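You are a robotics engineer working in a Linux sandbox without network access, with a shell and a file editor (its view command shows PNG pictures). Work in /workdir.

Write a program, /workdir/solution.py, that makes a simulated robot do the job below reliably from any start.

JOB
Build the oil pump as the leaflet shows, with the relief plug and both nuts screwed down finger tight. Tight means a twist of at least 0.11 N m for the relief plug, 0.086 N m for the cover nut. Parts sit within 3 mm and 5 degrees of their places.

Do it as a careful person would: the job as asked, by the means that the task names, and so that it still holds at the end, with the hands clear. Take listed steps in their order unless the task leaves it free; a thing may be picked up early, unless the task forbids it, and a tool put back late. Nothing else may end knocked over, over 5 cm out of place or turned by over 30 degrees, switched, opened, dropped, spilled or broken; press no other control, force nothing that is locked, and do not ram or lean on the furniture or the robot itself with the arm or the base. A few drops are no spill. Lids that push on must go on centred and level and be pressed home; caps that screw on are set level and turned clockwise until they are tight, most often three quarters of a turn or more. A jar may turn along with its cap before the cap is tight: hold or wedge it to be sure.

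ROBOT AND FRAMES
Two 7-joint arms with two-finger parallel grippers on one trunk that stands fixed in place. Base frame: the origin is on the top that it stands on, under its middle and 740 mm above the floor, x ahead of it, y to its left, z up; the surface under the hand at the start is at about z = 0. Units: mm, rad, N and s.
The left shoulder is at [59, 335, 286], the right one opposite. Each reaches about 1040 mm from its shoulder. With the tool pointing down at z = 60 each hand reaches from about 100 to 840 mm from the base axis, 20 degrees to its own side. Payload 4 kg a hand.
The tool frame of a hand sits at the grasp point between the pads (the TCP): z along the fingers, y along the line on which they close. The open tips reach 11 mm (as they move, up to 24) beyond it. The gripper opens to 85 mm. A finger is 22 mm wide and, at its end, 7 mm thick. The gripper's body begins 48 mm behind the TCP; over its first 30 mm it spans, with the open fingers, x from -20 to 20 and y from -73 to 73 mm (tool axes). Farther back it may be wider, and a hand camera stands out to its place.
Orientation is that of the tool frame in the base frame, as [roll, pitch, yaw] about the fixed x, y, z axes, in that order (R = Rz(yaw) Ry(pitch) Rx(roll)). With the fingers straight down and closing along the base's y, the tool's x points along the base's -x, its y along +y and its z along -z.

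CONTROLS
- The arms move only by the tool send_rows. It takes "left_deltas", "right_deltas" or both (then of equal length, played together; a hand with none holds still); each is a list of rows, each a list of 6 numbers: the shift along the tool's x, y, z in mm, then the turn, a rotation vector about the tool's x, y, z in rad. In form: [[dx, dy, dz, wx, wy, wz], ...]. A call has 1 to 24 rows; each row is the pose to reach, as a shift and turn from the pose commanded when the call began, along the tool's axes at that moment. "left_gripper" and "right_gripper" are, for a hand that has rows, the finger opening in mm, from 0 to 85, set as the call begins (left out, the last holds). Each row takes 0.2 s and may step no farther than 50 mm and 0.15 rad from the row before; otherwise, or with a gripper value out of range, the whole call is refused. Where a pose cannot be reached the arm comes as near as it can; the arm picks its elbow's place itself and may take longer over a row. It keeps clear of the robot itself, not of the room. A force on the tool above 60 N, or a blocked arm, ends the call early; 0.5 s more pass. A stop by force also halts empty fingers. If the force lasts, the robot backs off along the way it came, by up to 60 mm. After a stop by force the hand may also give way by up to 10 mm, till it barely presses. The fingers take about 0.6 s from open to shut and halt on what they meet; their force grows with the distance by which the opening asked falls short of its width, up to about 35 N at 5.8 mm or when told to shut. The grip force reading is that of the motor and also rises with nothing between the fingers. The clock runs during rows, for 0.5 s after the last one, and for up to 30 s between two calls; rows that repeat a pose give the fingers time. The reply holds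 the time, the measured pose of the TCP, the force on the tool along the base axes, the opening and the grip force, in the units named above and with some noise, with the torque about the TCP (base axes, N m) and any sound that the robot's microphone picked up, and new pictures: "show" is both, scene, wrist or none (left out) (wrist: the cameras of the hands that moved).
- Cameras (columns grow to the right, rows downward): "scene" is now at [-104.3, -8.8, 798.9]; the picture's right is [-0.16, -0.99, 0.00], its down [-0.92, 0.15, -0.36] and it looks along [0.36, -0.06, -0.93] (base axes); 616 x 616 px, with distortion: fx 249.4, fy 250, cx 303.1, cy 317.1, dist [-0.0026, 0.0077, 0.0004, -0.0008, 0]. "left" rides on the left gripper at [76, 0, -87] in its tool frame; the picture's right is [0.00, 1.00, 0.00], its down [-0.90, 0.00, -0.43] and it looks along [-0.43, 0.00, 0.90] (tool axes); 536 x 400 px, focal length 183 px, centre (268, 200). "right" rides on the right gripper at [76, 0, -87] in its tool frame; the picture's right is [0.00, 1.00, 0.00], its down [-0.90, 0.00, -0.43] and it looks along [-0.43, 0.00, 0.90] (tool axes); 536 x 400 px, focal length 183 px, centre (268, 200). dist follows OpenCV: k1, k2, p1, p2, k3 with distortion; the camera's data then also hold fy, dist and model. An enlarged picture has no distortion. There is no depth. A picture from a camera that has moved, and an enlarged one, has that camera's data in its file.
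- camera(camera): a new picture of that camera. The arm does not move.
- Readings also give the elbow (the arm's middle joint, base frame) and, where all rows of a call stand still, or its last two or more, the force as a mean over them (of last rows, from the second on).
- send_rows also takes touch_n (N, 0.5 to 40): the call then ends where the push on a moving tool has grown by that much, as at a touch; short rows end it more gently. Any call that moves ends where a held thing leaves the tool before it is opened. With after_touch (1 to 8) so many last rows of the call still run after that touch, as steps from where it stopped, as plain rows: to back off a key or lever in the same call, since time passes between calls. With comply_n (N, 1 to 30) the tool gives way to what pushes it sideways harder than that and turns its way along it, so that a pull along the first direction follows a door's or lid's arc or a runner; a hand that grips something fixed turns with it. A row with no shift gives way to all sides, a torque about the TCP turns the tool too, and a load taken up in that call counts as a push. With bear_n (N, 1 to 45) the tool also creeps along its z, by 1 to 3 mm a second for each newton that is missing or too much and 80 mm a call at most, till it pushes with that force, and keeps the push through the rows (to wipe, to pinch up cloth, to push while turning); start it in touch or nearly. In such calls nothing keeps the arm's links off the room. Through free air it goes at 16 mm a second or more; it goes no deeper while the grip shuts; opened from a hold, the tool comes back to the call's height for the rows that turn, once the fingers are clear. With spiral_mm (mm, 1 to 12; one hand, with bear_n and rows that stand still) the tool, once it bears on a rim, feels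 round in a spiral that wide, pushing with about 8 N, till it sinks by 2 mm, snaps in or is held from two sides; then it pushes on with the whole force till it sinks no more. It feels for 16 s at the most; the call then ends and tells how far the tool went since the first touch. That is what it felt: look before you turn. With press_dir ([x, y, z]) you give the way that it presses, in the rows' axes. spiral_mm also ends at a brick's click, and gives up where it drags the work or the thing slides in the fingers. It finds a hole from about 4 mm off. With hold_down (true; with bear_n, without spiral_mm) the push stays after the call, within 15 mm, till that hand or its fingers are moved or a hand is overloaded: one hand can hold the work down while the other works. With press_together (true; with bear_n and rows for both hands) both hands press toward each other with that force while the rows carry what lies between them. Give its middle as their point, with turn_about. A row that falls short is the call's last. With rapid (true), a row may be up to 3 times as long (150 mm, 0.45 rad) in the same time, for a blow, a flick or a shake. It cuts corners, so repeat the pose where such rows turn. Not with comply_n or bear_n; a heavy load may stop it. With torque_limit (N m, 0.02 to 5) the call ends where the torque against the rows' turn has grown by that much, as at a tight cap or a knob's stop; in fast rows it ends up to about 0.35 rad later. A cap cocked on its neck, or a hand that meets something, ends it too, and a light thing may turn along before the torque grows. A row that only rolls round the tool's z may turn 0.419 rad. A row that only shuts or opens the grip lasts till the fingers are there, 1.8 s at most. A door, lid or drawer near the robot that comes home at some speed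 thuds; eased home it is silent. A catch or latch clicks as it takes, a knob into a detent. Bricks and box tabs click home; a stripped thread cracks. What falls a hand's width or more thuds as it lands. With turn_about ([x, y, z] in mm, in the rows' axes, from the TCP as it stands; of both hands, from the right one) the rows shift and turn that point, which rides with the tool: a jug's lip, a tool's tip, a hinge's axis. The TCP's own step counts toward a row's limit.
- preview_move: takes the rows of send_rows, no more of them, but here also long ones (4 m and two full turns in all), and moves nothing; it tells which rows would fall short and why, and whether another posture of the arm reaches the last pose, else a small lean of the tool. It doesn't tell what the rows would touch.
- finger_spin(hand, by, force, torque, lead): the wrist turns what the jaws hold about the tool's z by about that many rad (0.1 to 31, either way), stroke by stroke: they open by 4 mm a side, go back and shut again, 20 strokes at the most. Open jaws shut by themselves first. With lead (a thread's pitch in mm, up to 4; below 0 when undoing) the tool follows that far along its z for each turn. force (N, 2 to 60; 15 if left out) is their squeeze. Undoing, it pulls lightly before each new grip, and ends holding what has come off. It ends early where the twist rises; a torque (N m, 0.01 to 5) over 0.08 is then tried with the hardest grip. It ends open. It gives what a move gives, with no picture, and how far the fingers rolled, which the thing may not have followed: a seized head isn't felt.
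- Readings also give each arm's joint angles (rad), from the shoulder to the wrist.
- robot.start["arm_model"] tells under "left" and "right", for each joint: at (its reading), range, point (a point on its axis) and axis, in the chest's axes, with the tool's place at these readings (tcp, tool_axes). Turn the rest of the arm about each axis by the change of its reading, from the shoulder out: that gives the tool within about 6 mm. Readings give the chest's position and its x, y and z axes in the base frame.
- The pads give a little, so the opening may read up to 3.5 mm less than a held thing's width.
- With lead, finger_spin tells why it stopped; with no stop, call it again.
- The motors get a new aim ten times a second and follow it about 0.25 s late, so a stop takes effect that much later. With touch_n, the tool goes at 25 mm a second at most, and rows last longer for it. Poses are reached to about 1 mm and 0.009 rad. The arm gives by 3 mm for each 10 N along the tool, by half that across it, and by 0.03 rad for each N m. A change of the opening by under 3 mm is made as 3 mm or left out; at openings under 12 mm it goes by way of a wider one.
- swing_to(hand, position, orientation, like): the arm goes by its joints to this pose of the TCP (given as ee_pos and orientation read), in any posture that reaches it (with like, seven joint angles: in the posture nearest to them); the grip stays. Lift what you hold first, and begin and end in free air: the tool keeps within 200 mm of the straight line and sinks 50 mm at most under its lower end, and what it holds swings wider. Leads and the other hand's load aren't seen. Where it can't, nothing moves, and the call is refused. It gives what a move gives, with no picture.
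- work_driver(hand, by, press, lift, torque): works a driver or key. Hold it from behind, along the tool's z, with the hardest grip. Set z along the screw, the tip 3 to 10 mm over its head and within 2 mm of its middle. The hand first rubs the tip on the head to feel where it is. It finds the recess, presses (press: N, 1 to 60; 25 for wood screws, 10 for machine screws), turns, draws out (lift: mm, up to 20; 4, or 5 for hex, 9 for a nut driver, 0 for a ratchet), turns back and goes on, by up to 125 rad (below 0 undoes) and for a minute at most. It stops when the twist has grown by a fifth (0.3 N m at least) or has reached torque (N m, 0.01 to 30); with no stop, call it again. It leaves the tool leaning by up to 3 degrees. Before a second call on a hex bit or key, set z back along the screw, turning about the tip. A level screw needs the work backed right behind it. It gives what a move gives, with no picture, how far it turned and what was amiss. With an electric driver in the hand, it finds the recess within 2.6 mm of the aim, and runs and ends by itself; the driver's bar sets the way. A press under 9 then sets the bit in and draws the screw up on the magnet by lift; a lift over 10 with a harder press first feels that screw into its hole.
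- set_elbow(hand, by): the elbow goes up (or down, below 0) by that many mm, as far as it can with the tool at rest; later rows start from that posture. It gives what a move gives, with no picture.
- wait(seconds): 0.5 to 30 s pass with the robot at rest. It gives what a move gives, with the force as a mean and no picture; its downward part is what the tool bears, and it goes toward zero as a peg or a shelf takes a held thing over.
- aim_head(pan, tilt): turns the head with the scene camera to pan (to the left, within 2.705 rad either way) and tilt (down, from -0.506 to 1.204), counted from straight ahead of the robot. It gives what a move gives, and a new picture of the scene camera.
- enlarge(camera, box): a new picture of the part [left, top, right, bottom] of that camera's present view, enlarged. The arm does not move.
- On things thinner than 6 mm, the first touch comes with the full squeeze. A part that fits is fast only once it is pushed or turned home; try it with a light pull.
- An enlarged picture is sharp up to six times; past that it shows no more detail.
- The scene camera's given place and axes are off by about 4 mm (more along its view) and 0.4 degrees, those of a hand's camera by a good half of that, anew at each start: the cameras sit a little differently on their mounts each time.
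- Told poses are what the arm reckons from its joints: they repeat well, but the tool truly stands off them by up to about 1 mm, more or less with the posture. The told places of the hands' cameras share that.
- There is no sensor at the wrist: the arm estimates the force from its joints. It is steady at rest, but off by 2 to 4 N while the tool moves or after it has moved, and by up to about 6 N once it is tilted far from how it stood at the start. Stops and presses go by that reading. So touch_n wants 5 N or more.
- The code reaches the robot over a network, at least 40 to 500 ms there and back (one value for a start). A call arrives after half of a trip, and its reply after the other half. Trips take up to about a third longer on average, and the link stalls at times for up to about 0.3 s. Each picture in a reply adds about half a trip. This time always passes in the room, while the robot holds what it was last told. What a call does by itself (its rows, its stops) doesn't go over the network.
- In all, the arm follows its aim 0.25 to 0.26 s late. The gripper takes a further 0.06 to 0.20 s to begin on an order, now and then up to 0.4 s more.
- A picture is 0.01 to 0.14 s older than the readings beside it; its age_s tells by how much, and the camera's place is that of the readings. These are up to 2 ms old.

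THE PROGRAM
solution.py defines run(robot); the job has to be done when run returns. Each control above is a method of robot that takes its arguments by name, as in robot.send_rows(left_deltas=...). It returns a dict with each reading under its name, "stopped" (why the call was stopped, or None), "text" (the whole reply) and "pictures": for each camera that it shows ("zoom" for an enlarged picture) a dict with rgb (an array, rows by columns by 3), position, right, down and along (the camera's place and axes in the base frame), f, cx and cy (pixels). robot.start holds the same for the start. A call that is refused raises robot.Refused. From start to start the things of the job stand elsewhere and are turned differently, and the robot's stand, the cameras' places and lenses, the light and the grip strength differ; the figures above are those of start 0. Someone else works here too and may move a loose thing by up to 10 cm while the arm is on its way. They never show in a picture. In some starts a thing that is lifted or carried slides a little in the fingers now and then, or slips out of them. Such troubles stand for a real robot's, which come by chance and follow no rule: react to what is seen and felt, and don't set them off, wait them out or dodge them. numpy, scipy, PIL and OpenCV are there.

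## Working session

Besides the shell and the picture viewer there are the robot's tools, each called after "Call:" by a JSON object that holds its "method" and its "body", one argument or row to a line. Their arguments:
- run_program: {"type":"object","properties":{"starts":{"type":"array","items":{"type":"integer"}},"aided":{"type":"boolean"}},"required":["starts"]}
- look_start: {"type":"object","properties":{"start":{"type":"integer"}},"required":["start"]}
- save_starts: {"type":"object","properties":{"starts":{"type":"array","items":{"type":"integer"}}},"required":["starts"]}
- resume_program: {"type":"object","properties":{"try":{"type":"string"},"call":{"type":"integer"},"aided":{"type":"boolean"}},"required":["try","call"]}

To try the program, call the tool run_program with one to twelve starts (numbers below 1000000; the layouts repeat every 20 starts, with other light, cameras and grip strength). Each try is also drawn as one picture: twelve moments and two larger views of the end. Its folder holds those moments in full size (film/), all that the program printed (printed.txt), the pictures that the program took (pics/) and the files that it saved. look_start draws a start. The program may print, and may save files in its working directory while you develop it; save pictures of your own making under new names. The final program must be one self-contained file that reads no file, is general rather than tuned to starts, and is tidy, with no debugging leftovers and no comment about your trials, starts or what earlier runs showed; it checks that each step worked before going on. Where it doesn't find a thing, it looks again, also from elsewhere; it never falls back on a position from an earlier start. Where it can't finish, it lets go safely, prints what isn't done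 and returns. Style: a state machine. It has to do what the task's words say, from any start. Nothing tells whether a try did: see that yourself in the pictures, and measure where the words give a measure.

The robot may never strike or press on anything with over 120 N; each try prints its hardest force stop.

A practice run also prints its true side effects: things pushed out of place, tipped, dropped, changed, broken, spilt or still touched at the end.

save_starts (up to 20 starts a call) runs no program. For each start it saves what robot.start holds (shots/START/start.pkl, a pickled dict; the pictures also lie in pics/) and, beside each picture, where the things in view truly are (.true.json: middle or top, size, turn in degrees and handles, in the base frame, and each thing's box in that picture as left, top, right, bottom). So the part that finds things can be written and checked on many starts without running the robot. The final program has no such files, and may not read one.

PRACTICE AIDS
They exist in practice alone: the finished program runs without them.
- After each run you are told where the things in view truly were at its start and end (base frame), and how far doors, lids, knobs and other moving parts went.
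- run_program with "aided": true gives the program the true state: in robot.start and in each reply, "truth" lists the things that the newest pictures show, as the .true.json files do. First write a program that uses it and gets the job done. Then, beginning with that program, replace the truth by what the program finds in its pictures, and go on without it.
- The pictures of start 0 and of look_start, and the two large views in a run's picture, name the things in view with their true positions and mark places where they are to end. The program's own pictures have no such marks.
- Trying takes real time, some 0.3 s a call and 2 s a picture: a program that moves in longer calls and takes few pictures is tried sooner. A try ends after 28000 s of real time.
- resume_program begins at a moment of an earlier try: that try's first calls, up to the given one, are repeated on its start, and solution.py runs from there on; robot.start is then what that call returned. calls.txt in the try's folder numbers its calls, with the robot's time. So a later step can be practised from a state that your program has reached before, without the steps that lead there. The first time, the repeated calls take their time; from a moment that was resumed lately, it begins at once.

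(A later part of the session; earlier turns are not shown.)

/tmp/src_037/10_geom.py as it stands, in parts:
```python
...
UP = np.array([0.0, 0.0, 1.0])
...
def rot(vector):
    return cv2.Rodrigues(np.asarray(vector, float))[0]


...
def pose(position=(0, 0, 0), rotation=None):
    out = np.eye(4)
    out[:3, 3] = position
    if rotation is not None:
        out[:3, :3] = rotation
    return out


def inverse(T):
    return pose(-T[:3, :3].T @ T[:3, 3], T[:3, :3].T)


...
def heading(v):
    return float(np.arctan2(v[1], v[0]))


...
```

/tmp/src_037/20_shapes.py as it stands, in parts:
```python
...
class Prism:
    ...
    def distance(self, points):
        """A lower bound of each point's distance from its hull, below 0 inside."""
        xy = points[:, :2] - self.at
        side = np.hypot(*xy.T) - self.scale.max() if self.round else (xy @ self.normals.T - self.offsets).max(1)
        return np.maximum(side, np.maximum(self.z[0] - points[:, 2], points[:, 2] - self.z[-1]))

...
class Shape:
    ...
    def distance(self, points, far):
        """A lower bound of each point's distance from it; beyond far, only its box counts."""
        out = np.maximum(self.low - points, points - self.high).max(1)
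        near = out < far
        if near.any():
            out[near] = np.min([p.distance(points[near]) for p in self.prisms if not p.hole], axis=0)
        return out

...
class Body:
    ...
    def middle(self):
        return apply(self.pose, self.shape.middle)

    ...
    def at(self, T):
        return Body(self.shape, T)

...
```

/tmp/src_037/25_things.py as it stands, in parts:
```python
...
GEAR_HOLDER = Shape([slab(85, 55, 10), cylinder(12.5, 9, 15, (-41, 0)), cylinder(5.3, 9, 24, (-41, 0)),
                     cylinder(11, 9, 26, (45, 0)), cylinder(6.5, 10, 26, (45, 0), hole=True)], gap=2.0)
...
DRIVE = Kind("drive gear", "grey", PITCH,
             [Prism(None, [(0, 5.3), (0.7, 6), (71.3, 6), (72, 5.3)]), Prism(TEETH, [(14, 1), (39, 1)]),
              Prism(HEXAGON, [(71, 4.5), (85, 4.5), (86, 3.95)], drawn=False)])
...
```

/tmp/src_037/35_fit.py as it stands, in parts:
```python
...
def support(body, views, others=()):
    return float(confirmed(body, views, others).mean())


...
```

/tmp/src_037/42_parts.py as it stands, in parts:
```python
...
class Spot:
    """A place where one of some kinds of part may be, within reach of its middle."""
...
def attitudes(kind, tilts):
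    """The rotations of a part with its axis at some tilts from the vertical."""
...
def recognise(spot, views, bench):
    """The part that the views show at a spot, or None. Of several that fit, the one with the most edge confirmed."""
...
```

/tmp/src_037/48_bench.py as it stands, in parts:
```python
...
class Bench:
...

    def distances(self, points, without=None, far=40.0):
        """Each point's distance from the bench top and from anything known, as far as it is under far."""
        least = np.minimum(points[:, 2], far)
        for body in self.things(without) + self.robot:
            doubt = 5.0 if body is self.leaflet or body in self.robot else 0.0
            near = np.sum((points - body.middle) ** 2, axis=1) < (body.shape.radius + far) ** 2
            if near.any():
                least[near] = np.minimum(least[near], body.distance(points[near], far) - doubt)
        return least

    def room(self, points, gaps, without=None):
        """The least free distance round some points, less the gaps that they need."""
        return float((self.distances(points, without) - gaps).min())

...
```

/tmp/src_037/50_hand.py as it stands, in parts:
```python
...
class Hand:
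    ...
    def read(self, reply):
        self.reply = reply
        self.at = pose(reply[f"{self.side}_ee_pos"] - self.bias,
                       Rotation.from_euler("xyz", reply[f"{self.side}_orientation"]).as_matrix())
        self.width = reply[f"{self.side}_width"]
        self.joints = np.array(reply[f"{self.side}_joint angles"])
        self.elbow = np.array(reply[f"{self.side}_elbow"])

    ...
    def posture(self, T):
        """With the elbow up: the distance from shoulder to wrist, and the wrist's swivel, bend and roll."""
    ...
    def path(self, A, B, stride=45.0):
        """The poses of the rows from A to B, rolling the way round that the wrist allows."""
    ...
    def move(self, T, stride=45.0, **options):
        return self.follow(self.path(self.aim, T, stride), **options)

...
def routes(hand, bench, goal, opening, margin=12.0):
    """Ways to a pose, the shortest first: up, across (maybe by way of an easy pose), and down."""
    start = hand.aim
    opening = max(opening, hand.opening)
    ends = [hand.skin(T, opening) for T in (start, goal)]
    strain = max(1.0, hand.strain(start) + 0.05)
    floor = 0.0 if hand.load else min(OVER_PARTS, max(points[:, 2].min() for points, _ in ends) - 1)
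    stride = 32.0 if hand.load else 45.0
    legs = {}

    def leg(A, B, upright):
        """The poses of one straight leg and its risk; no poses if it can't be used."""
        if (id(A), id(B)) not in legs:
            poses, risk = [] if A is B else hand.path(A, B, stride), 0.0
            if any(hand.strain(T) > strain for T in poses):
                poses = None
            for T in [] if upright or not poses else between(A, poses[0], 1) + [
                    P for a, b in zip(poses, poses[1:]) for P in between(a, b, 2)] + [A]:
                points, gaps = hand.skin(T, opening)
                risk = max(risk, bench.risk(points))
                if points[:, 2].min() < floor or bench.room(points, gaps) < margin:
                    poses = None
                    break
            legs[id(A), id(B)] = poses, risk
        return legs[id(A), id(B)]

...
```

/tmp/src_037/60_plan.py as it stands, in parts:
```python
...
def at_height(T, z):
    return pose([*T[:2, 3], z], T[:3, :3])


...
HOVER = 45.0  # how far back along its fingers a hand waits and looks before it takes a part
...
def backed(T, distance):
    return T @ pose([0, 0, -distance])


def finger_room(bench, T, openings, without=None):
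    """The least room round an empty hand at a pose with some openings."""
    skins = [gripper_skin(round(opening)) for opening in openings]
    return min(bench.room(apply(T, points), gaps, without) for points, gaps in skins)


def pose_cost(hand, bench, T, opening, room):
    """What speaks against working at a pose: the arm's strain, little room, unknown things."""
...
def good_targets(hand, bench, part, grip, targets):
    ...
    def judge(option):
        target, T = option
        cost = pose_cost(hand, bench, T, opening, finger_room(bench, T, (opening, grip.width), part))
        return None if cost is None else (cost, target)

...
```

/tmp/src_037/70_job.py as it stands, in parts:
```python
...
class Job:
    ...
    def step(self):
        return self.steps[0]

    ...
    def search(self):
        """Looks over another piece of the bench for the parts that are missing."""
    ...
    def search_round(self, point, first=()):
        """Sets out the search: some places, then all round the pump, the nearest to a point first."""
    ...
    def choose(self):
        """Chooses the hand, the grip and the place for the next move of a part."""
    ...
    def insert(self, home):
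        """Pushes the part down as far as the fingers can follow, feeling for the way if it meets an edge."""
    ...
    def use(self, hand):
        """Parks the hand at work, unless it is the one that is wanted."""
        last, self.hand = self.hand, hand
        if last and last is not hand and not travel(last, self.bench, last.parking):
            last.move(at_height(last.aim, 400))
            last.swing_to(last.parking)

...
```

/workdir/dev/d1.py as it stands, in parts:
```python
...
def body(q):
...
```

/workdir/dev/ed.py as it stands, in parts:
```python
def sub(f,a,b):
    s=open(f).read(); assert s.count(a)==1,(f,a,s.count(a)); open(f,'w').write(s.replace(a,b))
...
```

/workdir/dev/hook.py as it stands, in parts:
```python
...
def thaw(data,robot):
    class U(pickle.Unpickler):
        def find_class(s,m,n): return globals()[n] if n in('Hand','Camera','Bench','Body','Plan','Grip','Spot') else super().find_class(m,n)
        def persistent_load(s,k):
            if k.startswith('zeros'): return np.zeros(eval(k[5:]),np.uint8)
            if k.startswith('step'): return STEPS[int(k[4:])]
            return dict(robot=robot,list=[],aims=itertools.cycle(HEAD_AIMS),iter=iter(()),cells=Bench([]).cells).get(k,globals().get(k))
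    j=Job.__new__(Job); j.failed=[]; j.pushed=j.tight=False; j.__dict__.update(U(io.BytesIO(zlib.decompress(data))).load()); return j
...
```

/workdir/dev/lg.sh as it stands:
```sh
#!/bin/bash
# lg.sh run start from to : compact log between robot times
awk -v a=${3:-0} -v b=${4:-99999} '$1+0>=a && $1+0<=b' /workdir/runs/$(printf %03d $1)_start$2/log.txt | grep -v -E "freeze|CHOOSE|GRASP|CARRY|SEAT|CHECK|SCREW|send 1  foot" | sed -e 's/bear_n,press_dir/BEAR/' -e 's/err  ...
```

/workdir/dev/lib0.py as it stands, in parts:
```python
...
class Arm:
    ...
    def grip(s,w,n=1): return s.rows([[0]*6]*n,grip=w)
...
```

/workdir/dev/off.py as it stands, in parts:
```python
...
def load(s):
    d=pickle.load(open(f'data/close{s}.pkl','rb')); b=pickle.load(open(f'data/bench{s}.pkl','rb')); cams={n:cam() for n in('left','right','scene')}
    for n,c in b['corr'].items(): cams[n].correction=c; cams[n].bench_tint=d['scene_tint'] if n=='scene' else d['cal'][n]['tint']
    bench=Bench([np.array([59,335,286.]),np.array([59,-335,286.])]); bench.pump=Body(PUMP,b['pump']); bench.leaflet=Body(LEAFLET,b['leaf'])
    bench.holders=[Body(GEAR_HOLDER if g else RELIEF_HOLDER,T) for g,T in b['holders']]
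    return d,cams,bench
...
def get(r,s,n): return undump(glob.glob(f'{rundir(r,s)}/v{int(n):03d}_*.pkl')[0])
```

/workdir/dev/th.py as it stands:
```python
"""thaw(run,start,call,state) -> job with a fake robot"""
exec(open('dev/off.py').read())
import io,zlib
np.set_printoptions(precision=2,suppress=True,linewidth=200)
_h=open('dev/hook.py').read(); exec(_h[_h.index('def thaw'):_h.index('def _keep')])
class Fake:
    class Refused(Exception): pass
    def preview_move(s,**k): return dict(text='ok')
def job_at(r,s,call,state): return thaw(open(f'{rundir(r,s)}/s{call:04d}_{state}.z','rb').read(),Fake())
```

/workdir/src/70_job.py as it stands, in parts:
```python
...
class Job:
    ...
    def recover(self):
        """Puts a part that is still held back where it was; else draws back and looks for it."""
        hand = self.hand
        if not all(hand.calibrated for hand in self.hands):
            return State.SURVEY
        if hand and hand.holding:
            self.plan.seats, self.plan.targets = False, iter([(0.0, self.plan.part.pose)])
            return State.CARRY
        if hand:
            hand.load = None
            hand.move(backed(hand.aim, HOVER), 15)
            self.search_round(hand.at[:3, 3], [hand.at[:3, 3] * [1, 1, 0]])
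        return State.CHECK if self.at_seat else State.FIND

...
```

```bash
cd /workdir && cat src/42_parts.py src/40_find.py; cat > /tmp/a.py <<'EOF'
exec(open('dev/th.py').read())
for s in (15,9,5,18,2,11):
    f=sorted(glob.glob(f'runs/037_start{s}/s*_choose.z'))
    for g in (f[0],f[3]):
        j=thaw(open(g,'rb').read(),Fake())
        print(s,[('G' if h.shape is GEAR_HOLDER else 'R',h.middle[:2].round(),round(np.degrees(heading(h.pose[:3,0])))) for h in j.bench.holders])
EOF
python3 /tmp/a.py
```

```text
# ----------------------------------------------------------------------------- finding the parts

# Parts that look alike from afar, with the area that they cover and the height of its middle.
LOOKALIKES = (((PLUNGER, PLUG, NUT), 250, 12), ((DRIVE, IDLER), 1400, 25), ((SPRING,), 350, 15), ((COVER,), 7500, 8))
CLOSE = (3, 2, 1.2, 0.8, 0.6)  # the reaches of a fit in close views


@dataclass(eq=False)
class Spot:
    """A place where one of some kinds of part may be, within reach of its middle."""
    kinds: tuple
    middle: np.ndarray
    merit: float
    reach: float = 20.0


def spots_in(view, bench, wanted):
    """The patches in a view that no known thing accounts for and that may be parts of the wanted kinds."""
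    size = view.pixel_size(view.on_level(view.size / 2, 0))

    def area_of(pieces, margin):
        return grown(view.cover(pieces), margin / size)

    plate, metal = area_of(bench.pump.pieces()[:1], 3), area_of(bench.pump.pieces()[1:], 2)
    bodies = bench.parts + bench.seated + bench.robot + [bench.leaflet]
    known = area_of([piece for body in bodies if body for piece in body.pieces()], 3)
    plain = view.colours["bench"] | view.colours["red"] | plate | metal | known | ~view.clear
    for kinds, usual, height in LOOKALIKES:
        if not set(kinds) & set(wanted):
            continue
        colour = kinds[0].colour
        mask = view.colours[colour] & ~known & {"brass": True, "grey": ~metal, "blue": ~plate & ~metal}[colour]
        thin = np.sqrt(usual) / (9 if colour == "grey" else 12) / size
        gap = (5.0 if SPRING in kinds else 1.5) / size  # seen from its end, the spring is a thin ring
        mask = grown(grown(grown(grown(mask, gap), -gap), -thin), thin)
        for middle, area, region in blobs(view, mask, height, usual / 8, usual * 3.5):
            around = grown(region, 16 / size) & ~grown(region, 8 / size)
            merit = (share(plain, around) ** 3 * min(1.0, area / usual) ** 0.5
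                     * np.exp(-(spread(middle, bench.pump.middle) / 560) ** 4))
            if merit > 0.1 and middle[0] > -20:
                yield Spot(kinds, middle, merit, 20.0 if area > 0.6 * usual else 12 + np.sqrt(usual) / 2)


def attitudes(kind, tilts):
    """The rotations of a part with its axis at some tilts from the vertical."""
    rotations = []
    for tilt in tilts:
        if tilt == 0 or tilt == np.pi and not kind.two_ended:
            turns = yaws(int(kind.period * kind.radius / 5) + 3, kind.period) if kind.period else [np.eye(3)]
            rotations += [turn @ rot([0, tilt, 0]) for turn in turns]
        elif kind is not COVER and (tilt < 1.7 or not kind.two_ended):
            spins = yaws(int(kind.period / 0.3), kind.period) if kind.period else [np.eye(3)]
            rotations += [turn @ rot([0, tilt, 0]) @ spin for turn in yaws(12 if tilt < 0.5 else 24) for spin in spins]
    return rotations


def colour_share(part, views, others):
    """The share of the part's outline in the views that has its colour."""
    shares = []
    for view in views:
        points = seen_edges(part, view, others)[0]
        coloured = grown(view.colours[part.shape.colour], 2 / view.pixel_size(part.middle))
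        shares.extend(coloured[view.index(view.project(points))])
    return float(np.mean(shares or [0]))


def plausible(part, views, others, pump):
    """Whether a part has its colour and lies neither in the bench nor in the pump. A spring has to show coils."""
    core = part.middle + 0.7 * (apply(part.pose, part.shape.corners) - part.middle)
    if part.lowest < -4 or PUMP.contains(apply(inverse(pump.pose), core)).mean() > 0.15:
        return False
    if part.shape is SPRING:
        inner = apply(part.pose, lattice((2, 2, 12), 2) + SPRING.middle)
        gaps = [view.edge_distances[(slice(None), *view.index(view.project(inner)))].min(0) * view.pixel_size(part.middle)
                for view in views]
        if np.mean(np.array(gaps) < 1.0) < 0.7:
            return False
    return colour_share(part, views, others) > 0.3


def recognise(spot, views, bench):
    """The part that the views show at a spot, or None. Of several that fit, the one with the most edge confirmed."""
    others = bench.near(spot.middle, spot.reach + 60)
    levels = [0.0, 11.0] + [BODY_TOP + 4] * (spread(spot.middle, bench.pump.middle) < 80)
    found = []
    for tilts in ((0, 0.38, 1.66, np.pi), (0.8, 1.25, 2.1, 2.7)):
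        for kind, tilt in itertools.product(spot.kinds, tilts):
            flat = lattice((spot.reach, spot.reach, 0), 2 if kind.radius < 40 else 3)
            offsets = np.concatenate([flat + UP * z for z in levels])
            for guess in search(kind, attitudes(kind, [tilt]), spot.middle * [1, 1, 0], offsets, views, 1.5, keep=3,
                                colour=kind.colour):
                part = refined(guess, views, CLOSE, FREE, others)
                hits = confirmed(part, views, others)
                if hits.mean() > 0.47 and plausible(part, views, others, bench.pump):
                    found.append((np.sum(hits - 0.4) * kind.gap, hits.mean(), part))
        if found and max(found, key=lambda entry: entry[0])[1] > 0.55:
            break
    return settled(max(found, key=lambda entry: entry[0])[2]) if found else None


def settled(part):
    """The part as it must rest, if it nearly does: level, or on the level of what it stands on."""
    kind, middle, rotation = part.shape, part.middle, part.pose[:3, :3]
    if kind.two_ended and part.axis[2] < 0:
        rotation = rotation @ rot([np.pi, 0, 0])
    if abs(rotation[2, 2]) > 0.995:
        rotation = rot(swing(rotation[:, 2], UP * np.sign(rotation[2, 2]))) @ rotation
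    elif not kind.period:
        rotation = rot(UP * heading(rotation[:, 2])) @ rot([0, angle_between(rotation[:, 2], UP), 0])
    part = part.at(pose(middle - rotation @ kind.middle, rotation))
    drop = min((part.lowest - z for z in (0.0, HOLDER_TOP, PLATE_TOP)), key=abs)
    return part.at(shifted(part.pose, -UP * drop)) if abs(drop) < 1.0 or part.lowest < 3 else part


# ----------------------------------------------------------------------------- finding the big things

def blobs(view, mask, level_z, least, most):
    """The regions of a mask whose hulls cover least to most mm2 at a level, as (middle, area, mask)."""
    count, labels, stats, _ = cv2.connectedComponentsWithStats(mask.astype(np.uint8))
    for k in range(1, count):
        if stats[k, cv2.CC_STAT_AREA] < 8:
            continue
        region = labels == k
        corners = view.on_level(cv2.convexHull(cv2.findNonZero(region.astype(np.uint8)))[:, 0], level_z)
        moments = cv2.moments(corners[:, :2].astype(np.float32))
        if least <= moments["m00"] <= most:
            middle = np.array([moments["m10"] / moments["m00"], moments["m01"] / moments["m00"], level_z])
            yield middle, moments["m00"], region


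def best_fit(bodies, views, reaches, doubt, others=(), frame=None):
    """The best supported of some bodies after fitting each, as (support, body)."""
    fitted = [refined(body, views, reaches, doubt, others, frame) for body in bodies]
    return max(((support(body, views, others), body) for body in fitted), key=lambda entry: entry[0], default=(0, None))


def find_pump(view):
    """The pump, by its blue plate."""
    blue = grown(grown(view.colours["blue"], 4), -4)
    guesses = []
    for middle, _, _ in blobs(view, blue, PLATE_TOP, 8000, 45000):
        if 0 < middle[0] < 800 and abs(middle[1]) < 800:
            guesses += search(PUMP, yaws(60), middle * [1, 1, 0], lattice((36, 36, 0), 4), [view], 3.5)
    return best_fit(guesses, [view], (8, 5, 4, 3), FLAT)


def find_leaflet(view, pump, earlier=None):
    """The leaflet, which faces the pump, by its outline against the bench. It stays near where it was seen earlier."""
    bench = grown(grown(view.colours["bench"], -3), 3)
    outline = view.of_mask(bench)
    outline.clear = view.clear & view.cover([apply(pump.pose, rectangle(700, 480) @ np.eye(2, 3))])
    facing = [pump.pose[:3, :3] @ rot(UP * turn) @ LEAFLET_UP for turn in np.arange(-1.0, 1.01, 0.05)]
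    guesses = []
    for block in lattice((480, 480, 0), 240):
        middle = pump.middle * [1, 1, 0] + block
        if middle[0] > 0:
            guesses += search(LEAFLET, facing, middle, lattice((120, 120, 0), 12), [outline], 7.0, keep=2)
    if earlier:
        guesses = [earlier] + [body for body in guesses if spread(body.middle, earlier.middle) < 120]
    papery = [body for body in guesses if spread(body.middle, pump.middle) > 150
              and share(view.colours["grey"], view.cover(body.pieces())) > 0.8]
    return best_fit(papery, [outline], (16, 10, 6, 4), (20, 20, 0.01, 1e-4, 1e-4, 0.2))


def find_holders(views, near, others):
    """The red holders within reach of a point."""
    holders = []
    spots = [(area, middle) for view in views
             for middle, area, _ in blobs(view, view.colours["red"], 10.0, 4000, 26000) if spread(middle, near) < 480]
    for _, middle in sorted(spots, key=lambda spot: -spot[0]):
        if any(spread(middle, holder.middle) < 90 for holder in holders):
            continue
        view = max(views, key=lambda view: view.shows(middle + lattice((100, 100, 0), 20)).sum())
        guesses = [guess for shape in (RELIEF_HOLDER, GEAR_HOLDER)
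                   for guess in search(shape, yaws(90), middle * [1, 1, 0], lattice((48, 48, 0), 4),
                                       [view], 3.0, others, keep=4)]
        quality, holder = best_fit(guesses, [view], (6, 4, 2, 1.5), FLAT, others)
        if quality > 0.3:
            holders.append(holder)
    return holders


15 [('R', array([ 409., -217.]), -69), ('G', array([295., 244.]), -90)]
15 [('R', array([ 409., -217.]), -69), ('G', array([295., 244.]), -90)]
9 [('R', array([194.,  16.]), -90), ('G', array([197., 445.]), -90)]
9 [('R', array([194.,  16.]), -90), ('G', array([197., 445.]), -90)]
5 [('R', array([ 295., -184.]), -90), ('G', array([294., 245.]), -90)]
5 [('R', array([ 295., -184.]), -90), ('G', array([294., 245.]), -90)]
18 [('R', array([163.,  -2.]), -101), ('G', array([217., 424.]), -82)]
18 [('R', array([163.,  -2.]), -101), ('G', array([217., 424.]), -82)]
2 [('G', array([202.,   1.]), -118), ('R', array([ 244., -415.]), -107)]
2 [('G', array([202.,   1.]), -118), ('R', array([ 244., -415.]), -107)]
11 [('G', array([411., 451.]), -150), ('R', array([ 87., 149.]), -149)]
11 [('G', array([411., 451.]), -150), ('R', array([ 87., 149.]), -149)]
```

```bash
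cd /workdir && grep -n "def distance" -A12 src/20_shapes.py | head -60; python3 - <<'EOF'
import sys; sys.path.insert(0,'dev')
from ed import *
f='src/48_bench.py'
sub(f,'''    def distances(self, points, without=None, far=40.0):
        """Each point's distance from the bench top and from anything known, as far as it is under far."""''','''    def distances(self, points, without=None, far=40.0, leeway=0.0):
        """Each point's distance from the bench top and from anything known, as far as it is under far.

        The robot's own body counts as farther off by the leeway.
        """''')
sub(f,'''doubt = 5.0 if body is self.leaflet or body in self.robot else 0.0''','''doubt = 5.0 - leeway if body in self.robot else 5.0 * (body is self.leaflet)''')
sub(f,'''    def room(self, points, gaps, without=None):''','''    def room(self, points, gaps, without=None, leeway=0.0):''')
sub(f,'''self.distances(points, without) - gaps).min())''','''self.distances(points, without, leeway=leeway) - gaps).min())''')
f='src/50_hand.py'
sub(f,'''    floor = 0.0 if hand.load''','''    cramped = min((body.distance(points) - gaps).min() for body in bench.robot for points, gaps in ends)
    leeway = max(0.0, margin + 6 - cramped)  # it may come as near to the robot's body as it is at either end
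    floor = 0.0 if hand.load''')
sub(f,'''bench.room(points, gaps) < margin:''','''bench.room(points, gaps, leeway=leeway) < margin:''')
f='src/60_plan.py'
sub(f,'''        cost = pose_cost(hand, bench, T, opening, finger_room(bench, T, (opening, grip.width), part))
        return None if cost is None else (cost, target)''','''        room = min(finger_room(bench, T, (opening, grip.width), part),
                   finger_room(bench, backed(T, HOVER), [opening], part))
        cost = pose_cost(hand, bench, T, opening, room)
        return None if cost is None else (cost, target)''')
f='src/70_job.py'
sub(f,'''        """Puts a part that is still held back where it was; else draws back and looks for it."""''','''        """Puts a part that is still held back where it was; else parks the hand and looks for the part."""''')
sub(f,'''            hand.load = None
            hand.move(backed(hand.aim, HOVER), 15)
            self.search_round(hand.at[:3, 3], [hand.at[:3, 3] * [1, 1, 0]])
''','''            hand.load = None
            self.search_round(hand.at[:3, 3], [hand.at[:3, 3] * [1, 1, 0]])
            self.use(None)
''')
f='src/42_parts.py'
sub(f,'''            for guess in search(kind, attitudes(kind, [tilt]), spot.middle * [1, 1, 0], offsets, views, 1.5, keep=3,
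                                colour=kind.colour):
                part''','''            guesses = search(kind, attitudes(kind, [tilt]), spot.middle * [1, 1, 0], offsets, views, 1.5, keep=3,
                             colour=kind.colour)
            if kind is DRIVE and 1 < tilt < 2:  # its teeth look the same with the shaft the other way round
                guesses += [guess.at(guess.pose @ pose(53 * UP, rot([np.pi, 0, 0]))) for guess in guesses]
            for guess in guesses:
                part''')
EOF
cat > /tmp/a.py <<'EOF'
exec(open('dev/th.py').read())
j=job_at(37,18,404,'find'); h=j.hand; b=j.bench
t=time.time(); r=list(itertools.islice(routes(h,b,h.parking,85),3)); print(len(r),time.time()-t,[T[:3,3] for T in r[0][::4]] if r else '')
j=job_at(37,9,441,'choose'); j.choose(); p=j.plan; h=p.hand; b=j.bench; print(h.side,p.seats)
h.aim=h.at=p.grasp; h.load=p.part.at(inverse(p.grip.tool)); h.opening=0; b.parts.remove(p.part); h.joints[6]=h.posture(h.aim)[3]
for c,t in itertools.islice(p.targets,3):
    G=at_height(t,j.step.hover)@inverse(h.load.pose); t=time.time(); r=list(itertools.islice(routes(h,b,G,0),1)); print(len(r),time.time()-t,[T[:3,3] for T in r[0][::4]] if r else '')
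for n in (76,81,86):
    d=get(37,18,n); k,m,me,re=d['spot']; t=time.time(); p=recognise(Spot([globals()[x] for x in k],m,me,re),d['views'],d['bench']); print(n,p.middle,p.axis,support(p,d['views']),time.time()-t)
EOF
python3 /tmp/a.py
```

```text
51:    def distance(self, points):
52-        """A lower bound of each point's distance from its hull, below 0 inside."""
53-        xy = points[:, :2] - self.at
54-        side = np.hypot(*xy.T) - self.scale.max() if self.round else (xy @ self.normals.T - self.offsets).max(1)
55-        return np.maximum(side, np.maximum(self.z[0] - points[:, 2], points[:, 2] - self.z[-1]))
56-
57-    def ring(self, level_index):
58-        xy = self.at + self.outline * self.scale[level_index]
59-        return np.c_[xy, np.full(len(xy), self.z[level_index])]
60-
61-    def creases(self, gap):
62-        """Points and directions along its rings and upright corners."""
63-        points, along = [], []
--
126:    def distance(self, points, far):
127-        """A lower bound of each point's distance from it; beyond far, only its box counts."""
128-        out = np.maximum(self.low - points, points - self.high).max(1)
129-        near = out < far
130-        if near.any():
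131-            out[near] = np.min([p.distance(points[near]) for p in self.prisms if not p.hole], axis=0)
132-        return out
133-
134-    def hides(self, points, eye):
135-        """Which points it hides from the eye; all in its own frame."""
136-        way = unit(eye - points) + 1e-9
137-        bounds = np.sort([(self.low - points) / way, (self.high - points) / way], axis=0)
138-        enter, leave = np.maximum(bounds[0].max(1), 0.5), bounds[1].min(1)
--
183:    def distance(self, points, far=40.0):
184-        return self.shape.distance(apply(inverse(self.pose), points), far)
185-
186-    def hides(self, points, eye):
187-        back = inverse(self.pose)
188-        return self.shape.hides(apply(back, points), apply(back, eye))
189-
190-    def edges(self, eye, others=()):
191-        points, along = self.shape.edges(apply(inverse(self.pose), eye))
192-        points, along = apply(self.pose, points), along @ self.pose[:3, :3].T
193-        for other in others:
194-            shown = ~other.hides(points, eye)
195-            points, along = points[shown], along[shown]
3 0.1863117218017578 [array([308.87, -54.3 ,  90.27]), array([298.42,  17.97, 165.53]), array([277.51, 162.51, 236.06]), array([256.59, 307.05, 306.58]), array([235.68, 451.59, 377.11]), array([220., 560., 430.])]
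right True
1 0.4327399730682373 [array([293.9 ,  44.89,  54.51]), array([284.18,  64.67, 112.01]), array([245.26, 143.8 , 128.68]), array([206.35, 222.94, 145.34]), array([177.17, 282.29, 157.84])]
1 0.4939858913421631 [array([293.9 ,  44.89,  54.51]), array([286.61,  59.73, 110.97]), array([257.42, 119.08, 123.47]), array([228.24, 178.42, 135.97]), array([199.06, 237.77, 148.47]), array([177.17, 282.29, 157.84])]
76 [347.85 402.    19.16] [ 1.   -0.03 -0.  ] 0.6849904787764198 4.598006725311279
81 [382.99 -16.12  19.44] [0.9  0.43 0.01] 0.7004933680556863 2.545367956161499
86 [386.98 -11.41  19.51] [0.88 0.47 0.01] 0.7027730412123394 4.354290962219238
```

```bash
cd /workdir && dev/lg.sh 37 15 230 9999 150 | grep -E "plan|TROUBLE|spot [0-9]|left the|DRAG|PUSH|in seat|spin|!!|PREVIEW" | cut -c1-140
```

```text
 236.9 spot 50 spring [361.86 77.57 28.01] 1.00 -> None 
 257.4 spot 53 spring [275.19 -30.69 28.01] 1.00 -> spring [272.77 -27.56 28. ] t0 0.68
 281.8 spot 57 plunger [360.17 4.01 12. ] 0.92 -> nut [359.92 4.08 18. ] t0 0.76
 281.8 plan right seat gear [347.79 112.4 55. ] t0 lean 0.00 w 12 26.00 tips 42.00
 321.1 in seat 62 0.73 [0.05 0.03 -1.38] turn [-0.12 -0.11 -0.63] colour 1.00
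 321.1 plan right seat gear [192.74 269.77 12.5 ] t0 lean 0.00 w 38.40 52.40 tips 15.00
 358.7 in seat 66 0.79 [0.34 -0.18 -0.57] turn [-0.03 0.04 -2.46] colour 1.00
 358.7 plan right seat plunger [213.96 14.46 10. ] t0 lean 0.00 w 14 28.00 tips 14.50
 376.3 send 17 foot [4.35 21.46 132.02] w 0.00 F [-1.5 -2.1 0.4] stopped in row 8 (right hand): the held thing left the tool
 376.3 TROUBLE carry Trouble('the right hand was stopped on its way: stopped in row 8 (right hand): the held thing left the tool; the comman
 399.5 spot 70 plunger [345.68 37.86 12. ] 1.00 -> plunger [341.34 36.02 63.07] t71 0.75
 399.5 plan right STAGE plunger [341.34 36.02 63.07] t71 lean 10.82 w 14 28.00 tips 3.75
 456.1 spot 75 plunger [500. 160. 10.] 2.00 -> plunger [498.3 160.42 10. ] t0 0.79
 456.1 plan right seat plunger [498.3 160.42 10. ] t0 lean 0.00 w 14 28.00 tips 14.50
 511.8 in seat 80 0.72 [-0.08 -0.18 48.14] turn [0.26 -0.11 0. ] colour 1.00
 511.8 PUSH_HOME relief plunger right
 535.0 in seat 82 0.87 [0.1 0.08 41.93] turn [0.07 0.02 0. ] colour 1.00
 535.0 plan right seat spring [272.77 -27.56 28. ] t0 lean 0.00 w 13 27.00 tips 21.50
 564.0 in seat 86 0.71 [-0.16 -0.23 15.13] turn [-0.13 -0.34 -0. ] colour 1.00
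 564.0 PUSH_HOME relief spring right
 587.4 in seat 88 0.80 [-0.72 -0.61 9.51] turn [-0.46 0.06 -0. ] colour 1.00
 587.4 plan right STAGE plug [507.3 -169.1 10.4] t180 lean 15.00 w 16 30.00 tips 4.34
 609.8 !! heard thud
 611.4 send 18 foot [199.18 206.09 199.96] w 0.00 F [0.1 -1.5 -0.3] stopped in row 7 (right hand): the held thing left the tool
 611.4 TROUBLE carry Trouble('the right hand was stopped on its way: stopped in row 7 (right hand): the held thing left the tool; the comman
 633.1 spot 92 plunger [422.46 -96.86 12. ] 0.99 -> plug [422.89 -96.06 11.04] t90 0.56
 633.1 plan right STAGE plug [422.89 -96.06 11.04] t90 lean 30.28 w 25.40 39.40 tips 9.35
 653.0 send 17 foot [162.2 47.49 42.7 ] w 0.00 F [1. -1.8 -2. ] stopped in row 6 (right hand): the held thing left the tool
 653.0 TROUBLE carry Trouble('the right hand was stopped on its way: stopped in row 6 (right hand): the held thing left the tool; the comman
 674.8 spot 97 plunger [384.29 -113.81 12. ] 0.99 -> plug [385.86 -115.7 11.03] t90 0.65
 674.8 plan right STAGE plug [422.69 -96.14 10.83] t89 lean 30.62 w 25.40 39.40 tips 9.35
 674.8 DRAG relief plug right
 720.4 spot 100 plug [362.2 -109.36 11.03] 2.00 -> plug [350.65 -106.21 11.02] t90 0.74
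 720.4 plan left STAGE plug [350.65 -106.21 11.02] t90 lean 30.09 w 25.40 39.40 tips 3.57
 771.5 spot 105 plug [220. -280. 10.4] 2.00 -> plug [220.22 -279.5 10.4 ] t0 0.78
 771.5 plan left seat plug [220.22 -279.5 10.4 ] t0 lean 0.00 w 22 36.00 tips 10.60
 788.4 !! heard thud
 790.0 send 20 foot [58.34 38.94 96.11] w 0.00 F [-0.5 0.1 -1.4] stopped in row 12 (left hand): the held thing left the tool
 790.0 TROUBLE carry Trouble('the left hand was stopped on its way: stopped in row 12 (left hand): the held thing left the tool; the command
 807.9 spot 111 plunger [318.48 -71.95 12. ] 1.00 -> plug [319.11 -71.21 10.4 ] t0 0.80
 807.9 plan left seat plug [319.11 -71.21 10.4 ] t0 lean 0.00 w 22 36.00 tips 13.60
 902.9 spin (24.0, 1.5, 0.19) foot [0.97 65.96 71.5 ] tilt 0.80 w 32.70 15.18 6 None
 950.2 spin (24.0, 1.5, 0.19) foot [-0.68 66.63 70.01] tilt 0.73 w 32.70 6.30 5 the twist at the wrist rose to the torque asked for
 960.2 in seat 116 0.92 [0.21 -0.02 -0.64] turn [-0.02 -0.01 1.87] colour 0.96
 960.2 plan left seat cover [543.94 295.7 14. ] t0 lean 0.00 w 26 40.00 tips 11.50
 997.1 in seat 120 0.88 [0.12 0.25 -0.12] turn [-0.21 0. -0.33] colour 1.00
 997.1 plan right STAGE nut [436.68 -227.08 17.53] t100 lean 10.01 w 16.80 30.80 tips -1.50
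1052.2 spot 124 nut [460. 200. 9.76] 2.00 -> nut [452.27 201.64 6. ] t0 0.72
1052.2 plan right seat nut [452.27 201.64 6. ] t0 lean 0.00 w 13.10 27.10 tips 3.35
1144.2 spin (24.0, 1.25, 0.15) foot [52.18 22.97 68.55] tilt 0.19 w 20.10 14.66 6 None
1214.2 spin (24.0, 1.25, 0.15) foot [52.28 23.53 65.65] tilt 0.09 w 20.10 15.71 6 None
1249.2 spin (24.0, 1.25, 0.15) foot [52.04 23.61 64.65] tilt 0.38 w 20.10 3.82 4 the twist at the wrist rose to the torque asked for
1258.9 in seat 129 0.83 [0.16 -0.23 -0.67] turn [-0.02 -0.2 47.46] colour 1.00
1258.9 plan right seat nut [451.99 201.54 5.9 ] t0 lean 0.19 w 13.10 27.10 tips 3.35
1258.9 DRAG cover nut right
1309.8 spot 131 nut [377.25 -13.25 18. ] 2.00 -> nut [385.28 -19.05 18. ] t0 0.75
1309.8 plan right seat nut [385.28 -19.05 18. ] t0 lean 0.00 w 13.10 27.10 tips 3.35
1399.8 spin (24.0, 1.25, 0.15) foot [-51.84 -23.94 68.86] tilt 0.45 w 20.10 14.14 6 None
1469.7 spin (24.0, 1.25, 0.15) foot [-52.15 -23.46 64.66] tilt 0.21 w 20.10 15.71 6 None
1505.6 spin (24.0, 1.25, 0.15) foot [-52.17 -24.73 63.55] tilt 0.52 w 20.10 4.28 4 the twist at the wrist rose to the torque asked for
1515.5 in seat 136 0.81 [0.3 -0.19 -0.72] turn [0.18 0.3 -9.88] colour 0.89
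```

```bash
cd /workdir && dev/lg.sh 37 5 200 9999 150 | grep -E "plan|TROUBLE|spot [0-9]|left the|DRAG|PUSH|!!|PREVIEW|SURVEY" | cut -c1-130
```

```text
 203.8 spot 37 plunger [212.72 4.22 12. ] 0.92 -> plug [218.16 4.68 11.02] t90 0.75
 228.4 spot 40 plunger [175.86 -175.2 12. ] 0.93 -> plunger [175.29 -174.63 10. ] t0 0.83
 249.9 spot 43 gear [192. 210.88 25. ] 0.83 -> gear [194.09 212.17 43. ] t0 0.74
 249.9 plan right seat gear [194.09 212.17 43. ] t0 lean 0.00 w 12 26.00 tips 42.00
 269.6 send 16 foot [-88.71 -44.59 76.21] w 0.00 F [0.8 0.4 0.9] stopped in row 7 (right hand): the held thing left the tool
 269.6 TROUBLE carry Trouble('the right hand was stopped on its way: stopped in row 7 (right hand): the held thing left the tool; 
 291.9 spot 48 gear [225.66 124.62 25. ] 0.62 -> gear [227.63 96.12 19.27] t90 0.73
 291.9 plan right STAGE gear [227.63 96.12 19.27] t90 lean 15.51 w 12 17.00 tips 45.89
 357.2 spot 53 gear [460. 200. 19.43] 2.00 -> gear [460.31 200.9 19.13] t90 0.77
 357.2 plan left seat gear [460.31 200.9 19.13] t90 lean 45.51 w 12 26.00 tips 45.75
 378.9 send 12 foot [-126.88 160.85 98.7 ] w 0.00 F [1.6 -1.6 -3.3] stopped in row 4 (left hand): the held thing left the tool
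 378.9 TROUBLE carry Trouble('the left hand was stopped on its way: stopped in row 4 (left hand): the held thing left the tool; th
 396.6 spot 58 gear [520.79 219.23 25. ] 0.74 -> gear [520.05 240.35 19.41] t90 0.68
 396.6 plan left seat gear [520.05 240.35 19.41] t90 lean 45.10 w 12 26.00 tips 47.87
 458.7 plan left seat gear [448.98 31.17 12.5 ] t0 lean 0.00 w 38.40 52.40 tips 15.00
 492.6 plan left seat plunger [175.29 -174.63 10. ] t0 lean 0.00 w 14 28.00 tips 14.50
 557.0 plan right STAGE spring [228.19 106.91 6.48] t89 lean 30.89 w 13 27.00 tips 5.97
 573.4 TROUBLE grasp Trouble('the relief spring is not where it was')
 591.1 spot 75 spring [224.89 89.09 15. ] 0.91 -> spring [228.61 88.26 6.27] t90 0.65
 591.1 plan right STAGE spring [228.61 88.26 6.27] t90 lean 0.13 w 13 27.00 tips 5.00
 637.1 spot 80 spring [420. 200. 6.23] 2.00 -> spring [419.88 198.92 6.31] t90 0.65
 637.1 plan right STAGE spring [419.88 198.92 6.31] t90 lean 45.30 w 13 27.00 tips 5.39
 637.1 PREVIEW [399.62 198.79 26.36] right hand would fall short: row 7 (row 7: the arm would meet the robot's body; short by 7.0 
 637.1 PREVIEW [399.62 198.79 26.36] right hand would fall short: row 10 (row 10: the arm would meet the robot's body; short by 8.
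 637.1 PREVIEW [399.62 198.79 26.36] right hand would fall short: row 10 (row 10: the arm would meet the robot's body; short by 10
 637.1 plan right STAGE spring [419.88 198.92 6.31] t90 lean 30.30 w 13 27.00 tips 5.97
 686.0 spot 85 spring [420. 240. 16.] 2.00 -> spring [419.29 240.26 16. ] t0 0.76
 686.0 plan right seat spring [419.29 240.26 16. ] t0 lean 0.00 w 13 27.00 tips 20.00
 699.4 send 16 foot [-184.57 111.95 35.95] w 0.00 F [-0.5 0.7 -0.2] stopped in row 4 (right hand): the held thing left the tool st
 699.4 TROUBLE carry Trouble('the right hand was stopped on its way: stopped in row 4 (right hand): the held thing left the tool; 
 716.1 spot 90 spring [418.83 241.4 15. ] 0.62 -> spring [418.86 241.03 16. ] t0 0.84
 716.1 plan right seat spring [418.86 241.03 16. ] t0 lean 0.00 w 13 27.00 tips 20.00
 749.1 plan right STAGE plug [218.16 4.68 11.02] t90 lean 0.11 w 25.40 39.40 tips 3.10
 792.3 spot 99 plug [420. 200. 11.] 2.00 -> plug [419.69 200.55 11.01] t90 0.77
 792.3 plan right STAGE plug [419.69 200.55 11.01] t90 lean 45.00 w 25.40 39.40 tips 4.91
 792.3 PREVIEW [400.39 200.3 26.62] right hand would fall short: row 7 (row 7: the arm would meet the robot's body; short by 7.0 m
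 792.3 PREVIEW [400.39 200.3 26.62] right hand would fall short: row 10 (row 10: the arm would meet the robot's body; short by 8.0
 792.3 PREVIEW [400.39 200.3 26.62] right hand would fall short: row 10 (row 10: the arm would meet the robot's body; short by 5.0
 792.3 plan right STAGE plug [419.69 200.55 11.01] t90 lean 30.00 w 25.40 39.40 tips 6.60
 845.5 spot 104 plug [420. 240. 10.4] 2.00 -> plug [420.19 240.49 10.4 ] t0 0.76
 845.5 plan left seat plug [420.19 240.49 10.4 ] t0 lean 0.00 w 22 36.00 tips 10.60
1003.8 plan left seat cover [570.34 285.38 14. ] t0 lean 0.00 w 26 40.00 tips 11.50
1019.7 send 14 foot [-230. 248.52 35.54] w 0.00 F [0.8 -0.4 -2.5] stopped in row 5 (left hand): the held thing left the tool stops
1019.7 TROUBLE carry Trouble('the left hand was stopped on its way: stopped in row 5 (left hand): the held thing left the tool; th
1038.0 spot 113 cover [571.87 282.64 8. ] 0.82 -> cover [572.22 282.41 14. ] t0 0.79
1038.0 plan left seat cover [572.22 282.41 14. ] t0 lean 0.00 w 26 40.00 tips 11.50
1051.0 TROUBLE grasp Trouble('the pump cover is not where it was')
1070.7 spot 123 cover [555.48 349.25 8. ] 0.64 -> None 
1091.8 spot 129 cover [784.47 168.17 8. ] 0.55 -> None 
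1091.8 SURVEY pump cover left
1129.3 spot 142 cover [560.51 378.32 8. ] 0.72 -> cover [561.75 378.75 14. ] t0 0.77
1129.3 plan left seat cover [561.75 378.75 14. ] t0 lean 0.00 w 26 40.00 tips 11.50
1144.7 send 14 foot [-305.02 234.65 38.72] w 0.00 F [-1.7 -0.2 -2.3] stopped in row 5 (left hand): the held thing left the tool st
1144.7 TROUBLE carry Trouble('the left hand was stopped on its way: stopped in row 5 (left hand): the held thing left the tool; th
1164.4 spot 152 cover [557.88 369.81 8. ] 0.72 -> cover [560.33 375.62 14. ] t0 0.80
1164.4 plan left seat cover [560.33 375.62 14. ] t0 lean 0.00 w 26 40.00 tips 11.50
1219.8 plan left STAGE nut [295.08 -51.79 18. ] t0 lean 0.00 w 16.80 30.80 tips 4.00
1270.3 spot 166 nut [460. 240. 6.] 2.00 -> nut [459.46 240.59 6. ] t0 0.82
1270.3 plan left seat nut [459.46 240.59 6. ] t0 lean 0.00 w 13.10 27.10 tips 3.35
1478.9 plan left STAGE nut [361.15 -70.99 8.1 ] t94 lean 3.84 w 16.80 30.80 tips 2.00
1517.1 spot 175 nut [460. 240. 9.76] 2.00 -> nut [461.72 244.38 6. ] t0 0.82
1517.1 plan left seat nut [461.72 244.38 6. ] t0 lean 0.00 w 13.10 27.10 tips 3.35
```

```bash
cd /workdir && grep -B3 -A6 "out of reach" runs/037_start9/log.txt | cut -c1-420 | head -30; for s in 2 11 9; do echo == $s; dev/lg.sh 37 $s 0 1050 150 | grep -E "TROUBLE|spot [0-9].*None|DRAG|PUSH|!!|PREVIEW|SURVEY|STAGE" | cut -c1-150; done
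```

```text
 777.8   plan left seat cover [352.51 530.58  14.  ] t0 lean 15.00 w 26 40.00 tips 10.32
 777.8 GRASP pump cover left
 777.8   PREVIEW [354.16 516.72  36.39] left hand would fall short: row 22, 23, 24 (row 22: joint 1 at its end (1 is at the shoulder); short by 9.0 mm and 0.0 rad; another posture of the arm reaches the last pose)
 794.7    send 17  at [343.1 522.1 118. ] err [ -9.25   0.48 -37.02] [-0.47 -0.07 -0.14] w 39.60 F [-0.5  0.8 -0.5] left hand out of reach, approached as far as the arm can left hand out of reach, approached as far as the arm can: row 12 (row 12: joint 1 at its end (1 is at the shoulder); short by 13.0 mm and 0.0 rad)
 794.7 TROUBLE grasp Trouble('the left hand was stopped on its way: left hand out of reach, approached as far as the arm can')
 794.7 RECOVER pump cover left
 796.2 CHOOSE pump cover left
 796.2   plan left seat cover [352.51 530.58  14.  ] t0 lean 15.00 w 26 40.00 tips 16.12
 796.2 GRASP pump cover left
 796.2   PREVIEW [353.62 518.79  42.18] left hand would fall short: row 2, 3, 4, 5, 6, 7 (row 2: joint 1 at its end (1 is at the shoulder); short by 13.0 mm and 0.122 rad; another posture of the arm reaches the last pose)
 796.2   PREVIEW [353.62 518.79  42.18] left hand would fall short: row 7, 8, 9, 10 (row 7: joint 1 at its end (1 is at the shoulder); short by 37.0 mm and 0.0 rad; another posture of the arm reaches the last pose)
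== 2
 33.1 SURVEY drive gear None
 231.5 SURVEY drive gear right
 266.1 spot 48 spring [361.56 -217.72 28. ] 1.00 -> None 
 281.9 spot 51 spring [361.62 -121.72 28. ] 1.00 -> None 
 309.6 spot 54 spring [274.56 -229.67 28. ] 1.00 -> None 
 334.8 spot 57 spring [309.63 -109.69 28. ] 1.00 -> None 
 492.4 plan right STAGE spring [149.07 -449.33 6.29] t90 lean 29.80 w 13 27.00 tips 6.97
== 11
 20.4 SURVEY drive gear None
 269.8 spot 46 gear [9.52 437.9 25. ] 0.77 -> None 
 368.1 plan left STAGE plunger [252.95 348.56 10. ] t0 lean 15.00 w 14 28.00 tips 4.27
 867.0 plan left STAGE nut [438.38 245.04 7.74] t102 lean 56.75 w 16.80 30.80 tips -9.20
== 9
 21.8 SURVEY drive gear None
 233.2 PREVIEW [100.43 198.87 147. ] right hand would fall short: row 8, 9 (row 8: the arm would meet the other arm; short by 22.0 mm and 0.122 rad; n
 233.2 PREVIEW [100.43 198.87 147. ] right hand would fall short: row 11, 12 (row 11: the arm would meet the other arm; short by 16.0 mm and 0.087 rad
 233.2 PREVIEW [100.43 198.87 147. ] right hand would fall short: row 13, 14, 15 (row 13: the arm would meet the other arm; short by 9.0 mm and 0.0 ra
 252.1 PREVIEW [100.43 198.87 147. ] right hand would fall short: row 12, 13 (row 12: the arm would meet the other arm; short by 3.0 mm and 0.087 rad;
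 252.1 PREVIEW [100.43 198.87 147. ] right hand would fall short: row 15, 16 (row 15: the arm would meet the other arm; short by 4.0 mm and 0.105 rad;
 252.1 PREVIEW [100.43 198.87 147. ] right hand would fall short: row 15, 16 (row 15: the arm would meet the other arm; short by 6.0 mm and 0.105 rad;
 408.8 plan left STAGE plunger [76.53 44.61 10. ] t0 lean 30.00 w 14 28.00 tips 3.72
 566.5 plan left STAGE plug [266.77 175.88 22.4 ] t0 lean 15.00 w 22 36.00 tips 5.52
 777.8 PREVIEW [354.16 516.72 36.39] left hand would fall short: row 22, 23, 24 (row 22: joint 1 at its end (1 is at the shoulder); short by 9.0 mm an
 794.7 TROUBLE grasp Trouble('the left hand was stopped on its way: left hand out of reach, approached as far as the arm can')
 796.2 PREVIEW [353.62 518.79 42.18] left hand would fall short: row 2, 3, 4, 5, 6, 7 (row 2: joint 1 at its end (1 is at the shoulder); short by 13.0
 796.2 PREVIEW [353.62 518.79 42.18] left hand would fall short: row 7, 8, 9, 10 (row 7: joint 1 at its end (1 is at the shoulder); short by 37.0 mm a
 796.2 PREVIEW [353.62 518.79 42.18] left hand would fall short: row 7, 8, 9, 10 (row 7: joint 1 at its end (1 is at the shoulder); short by 37.0 mm a
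 796.2 PREVIEW [355.76 518.71 36.39] left hand would fall short: row 3, 4, 5, 6, 7, 8, 9 (row 3: joint 1 at its end (1 is at the shoulder); short by 3
 796.2 PREVIEW [355.76 518.71 36.39] left hand would fall short: row 9, 10, 11, 12, 13 (row 9: joint 1 at its end (1 is at the shoulder); short by 38.
 796.2 PREVIEW [355.76 518.71 36.39] left hand would fall short: row 10, 11, 12, 13, 14, 15 (row 10: joint 1 at its end (1 is at the shoulder); short 
```

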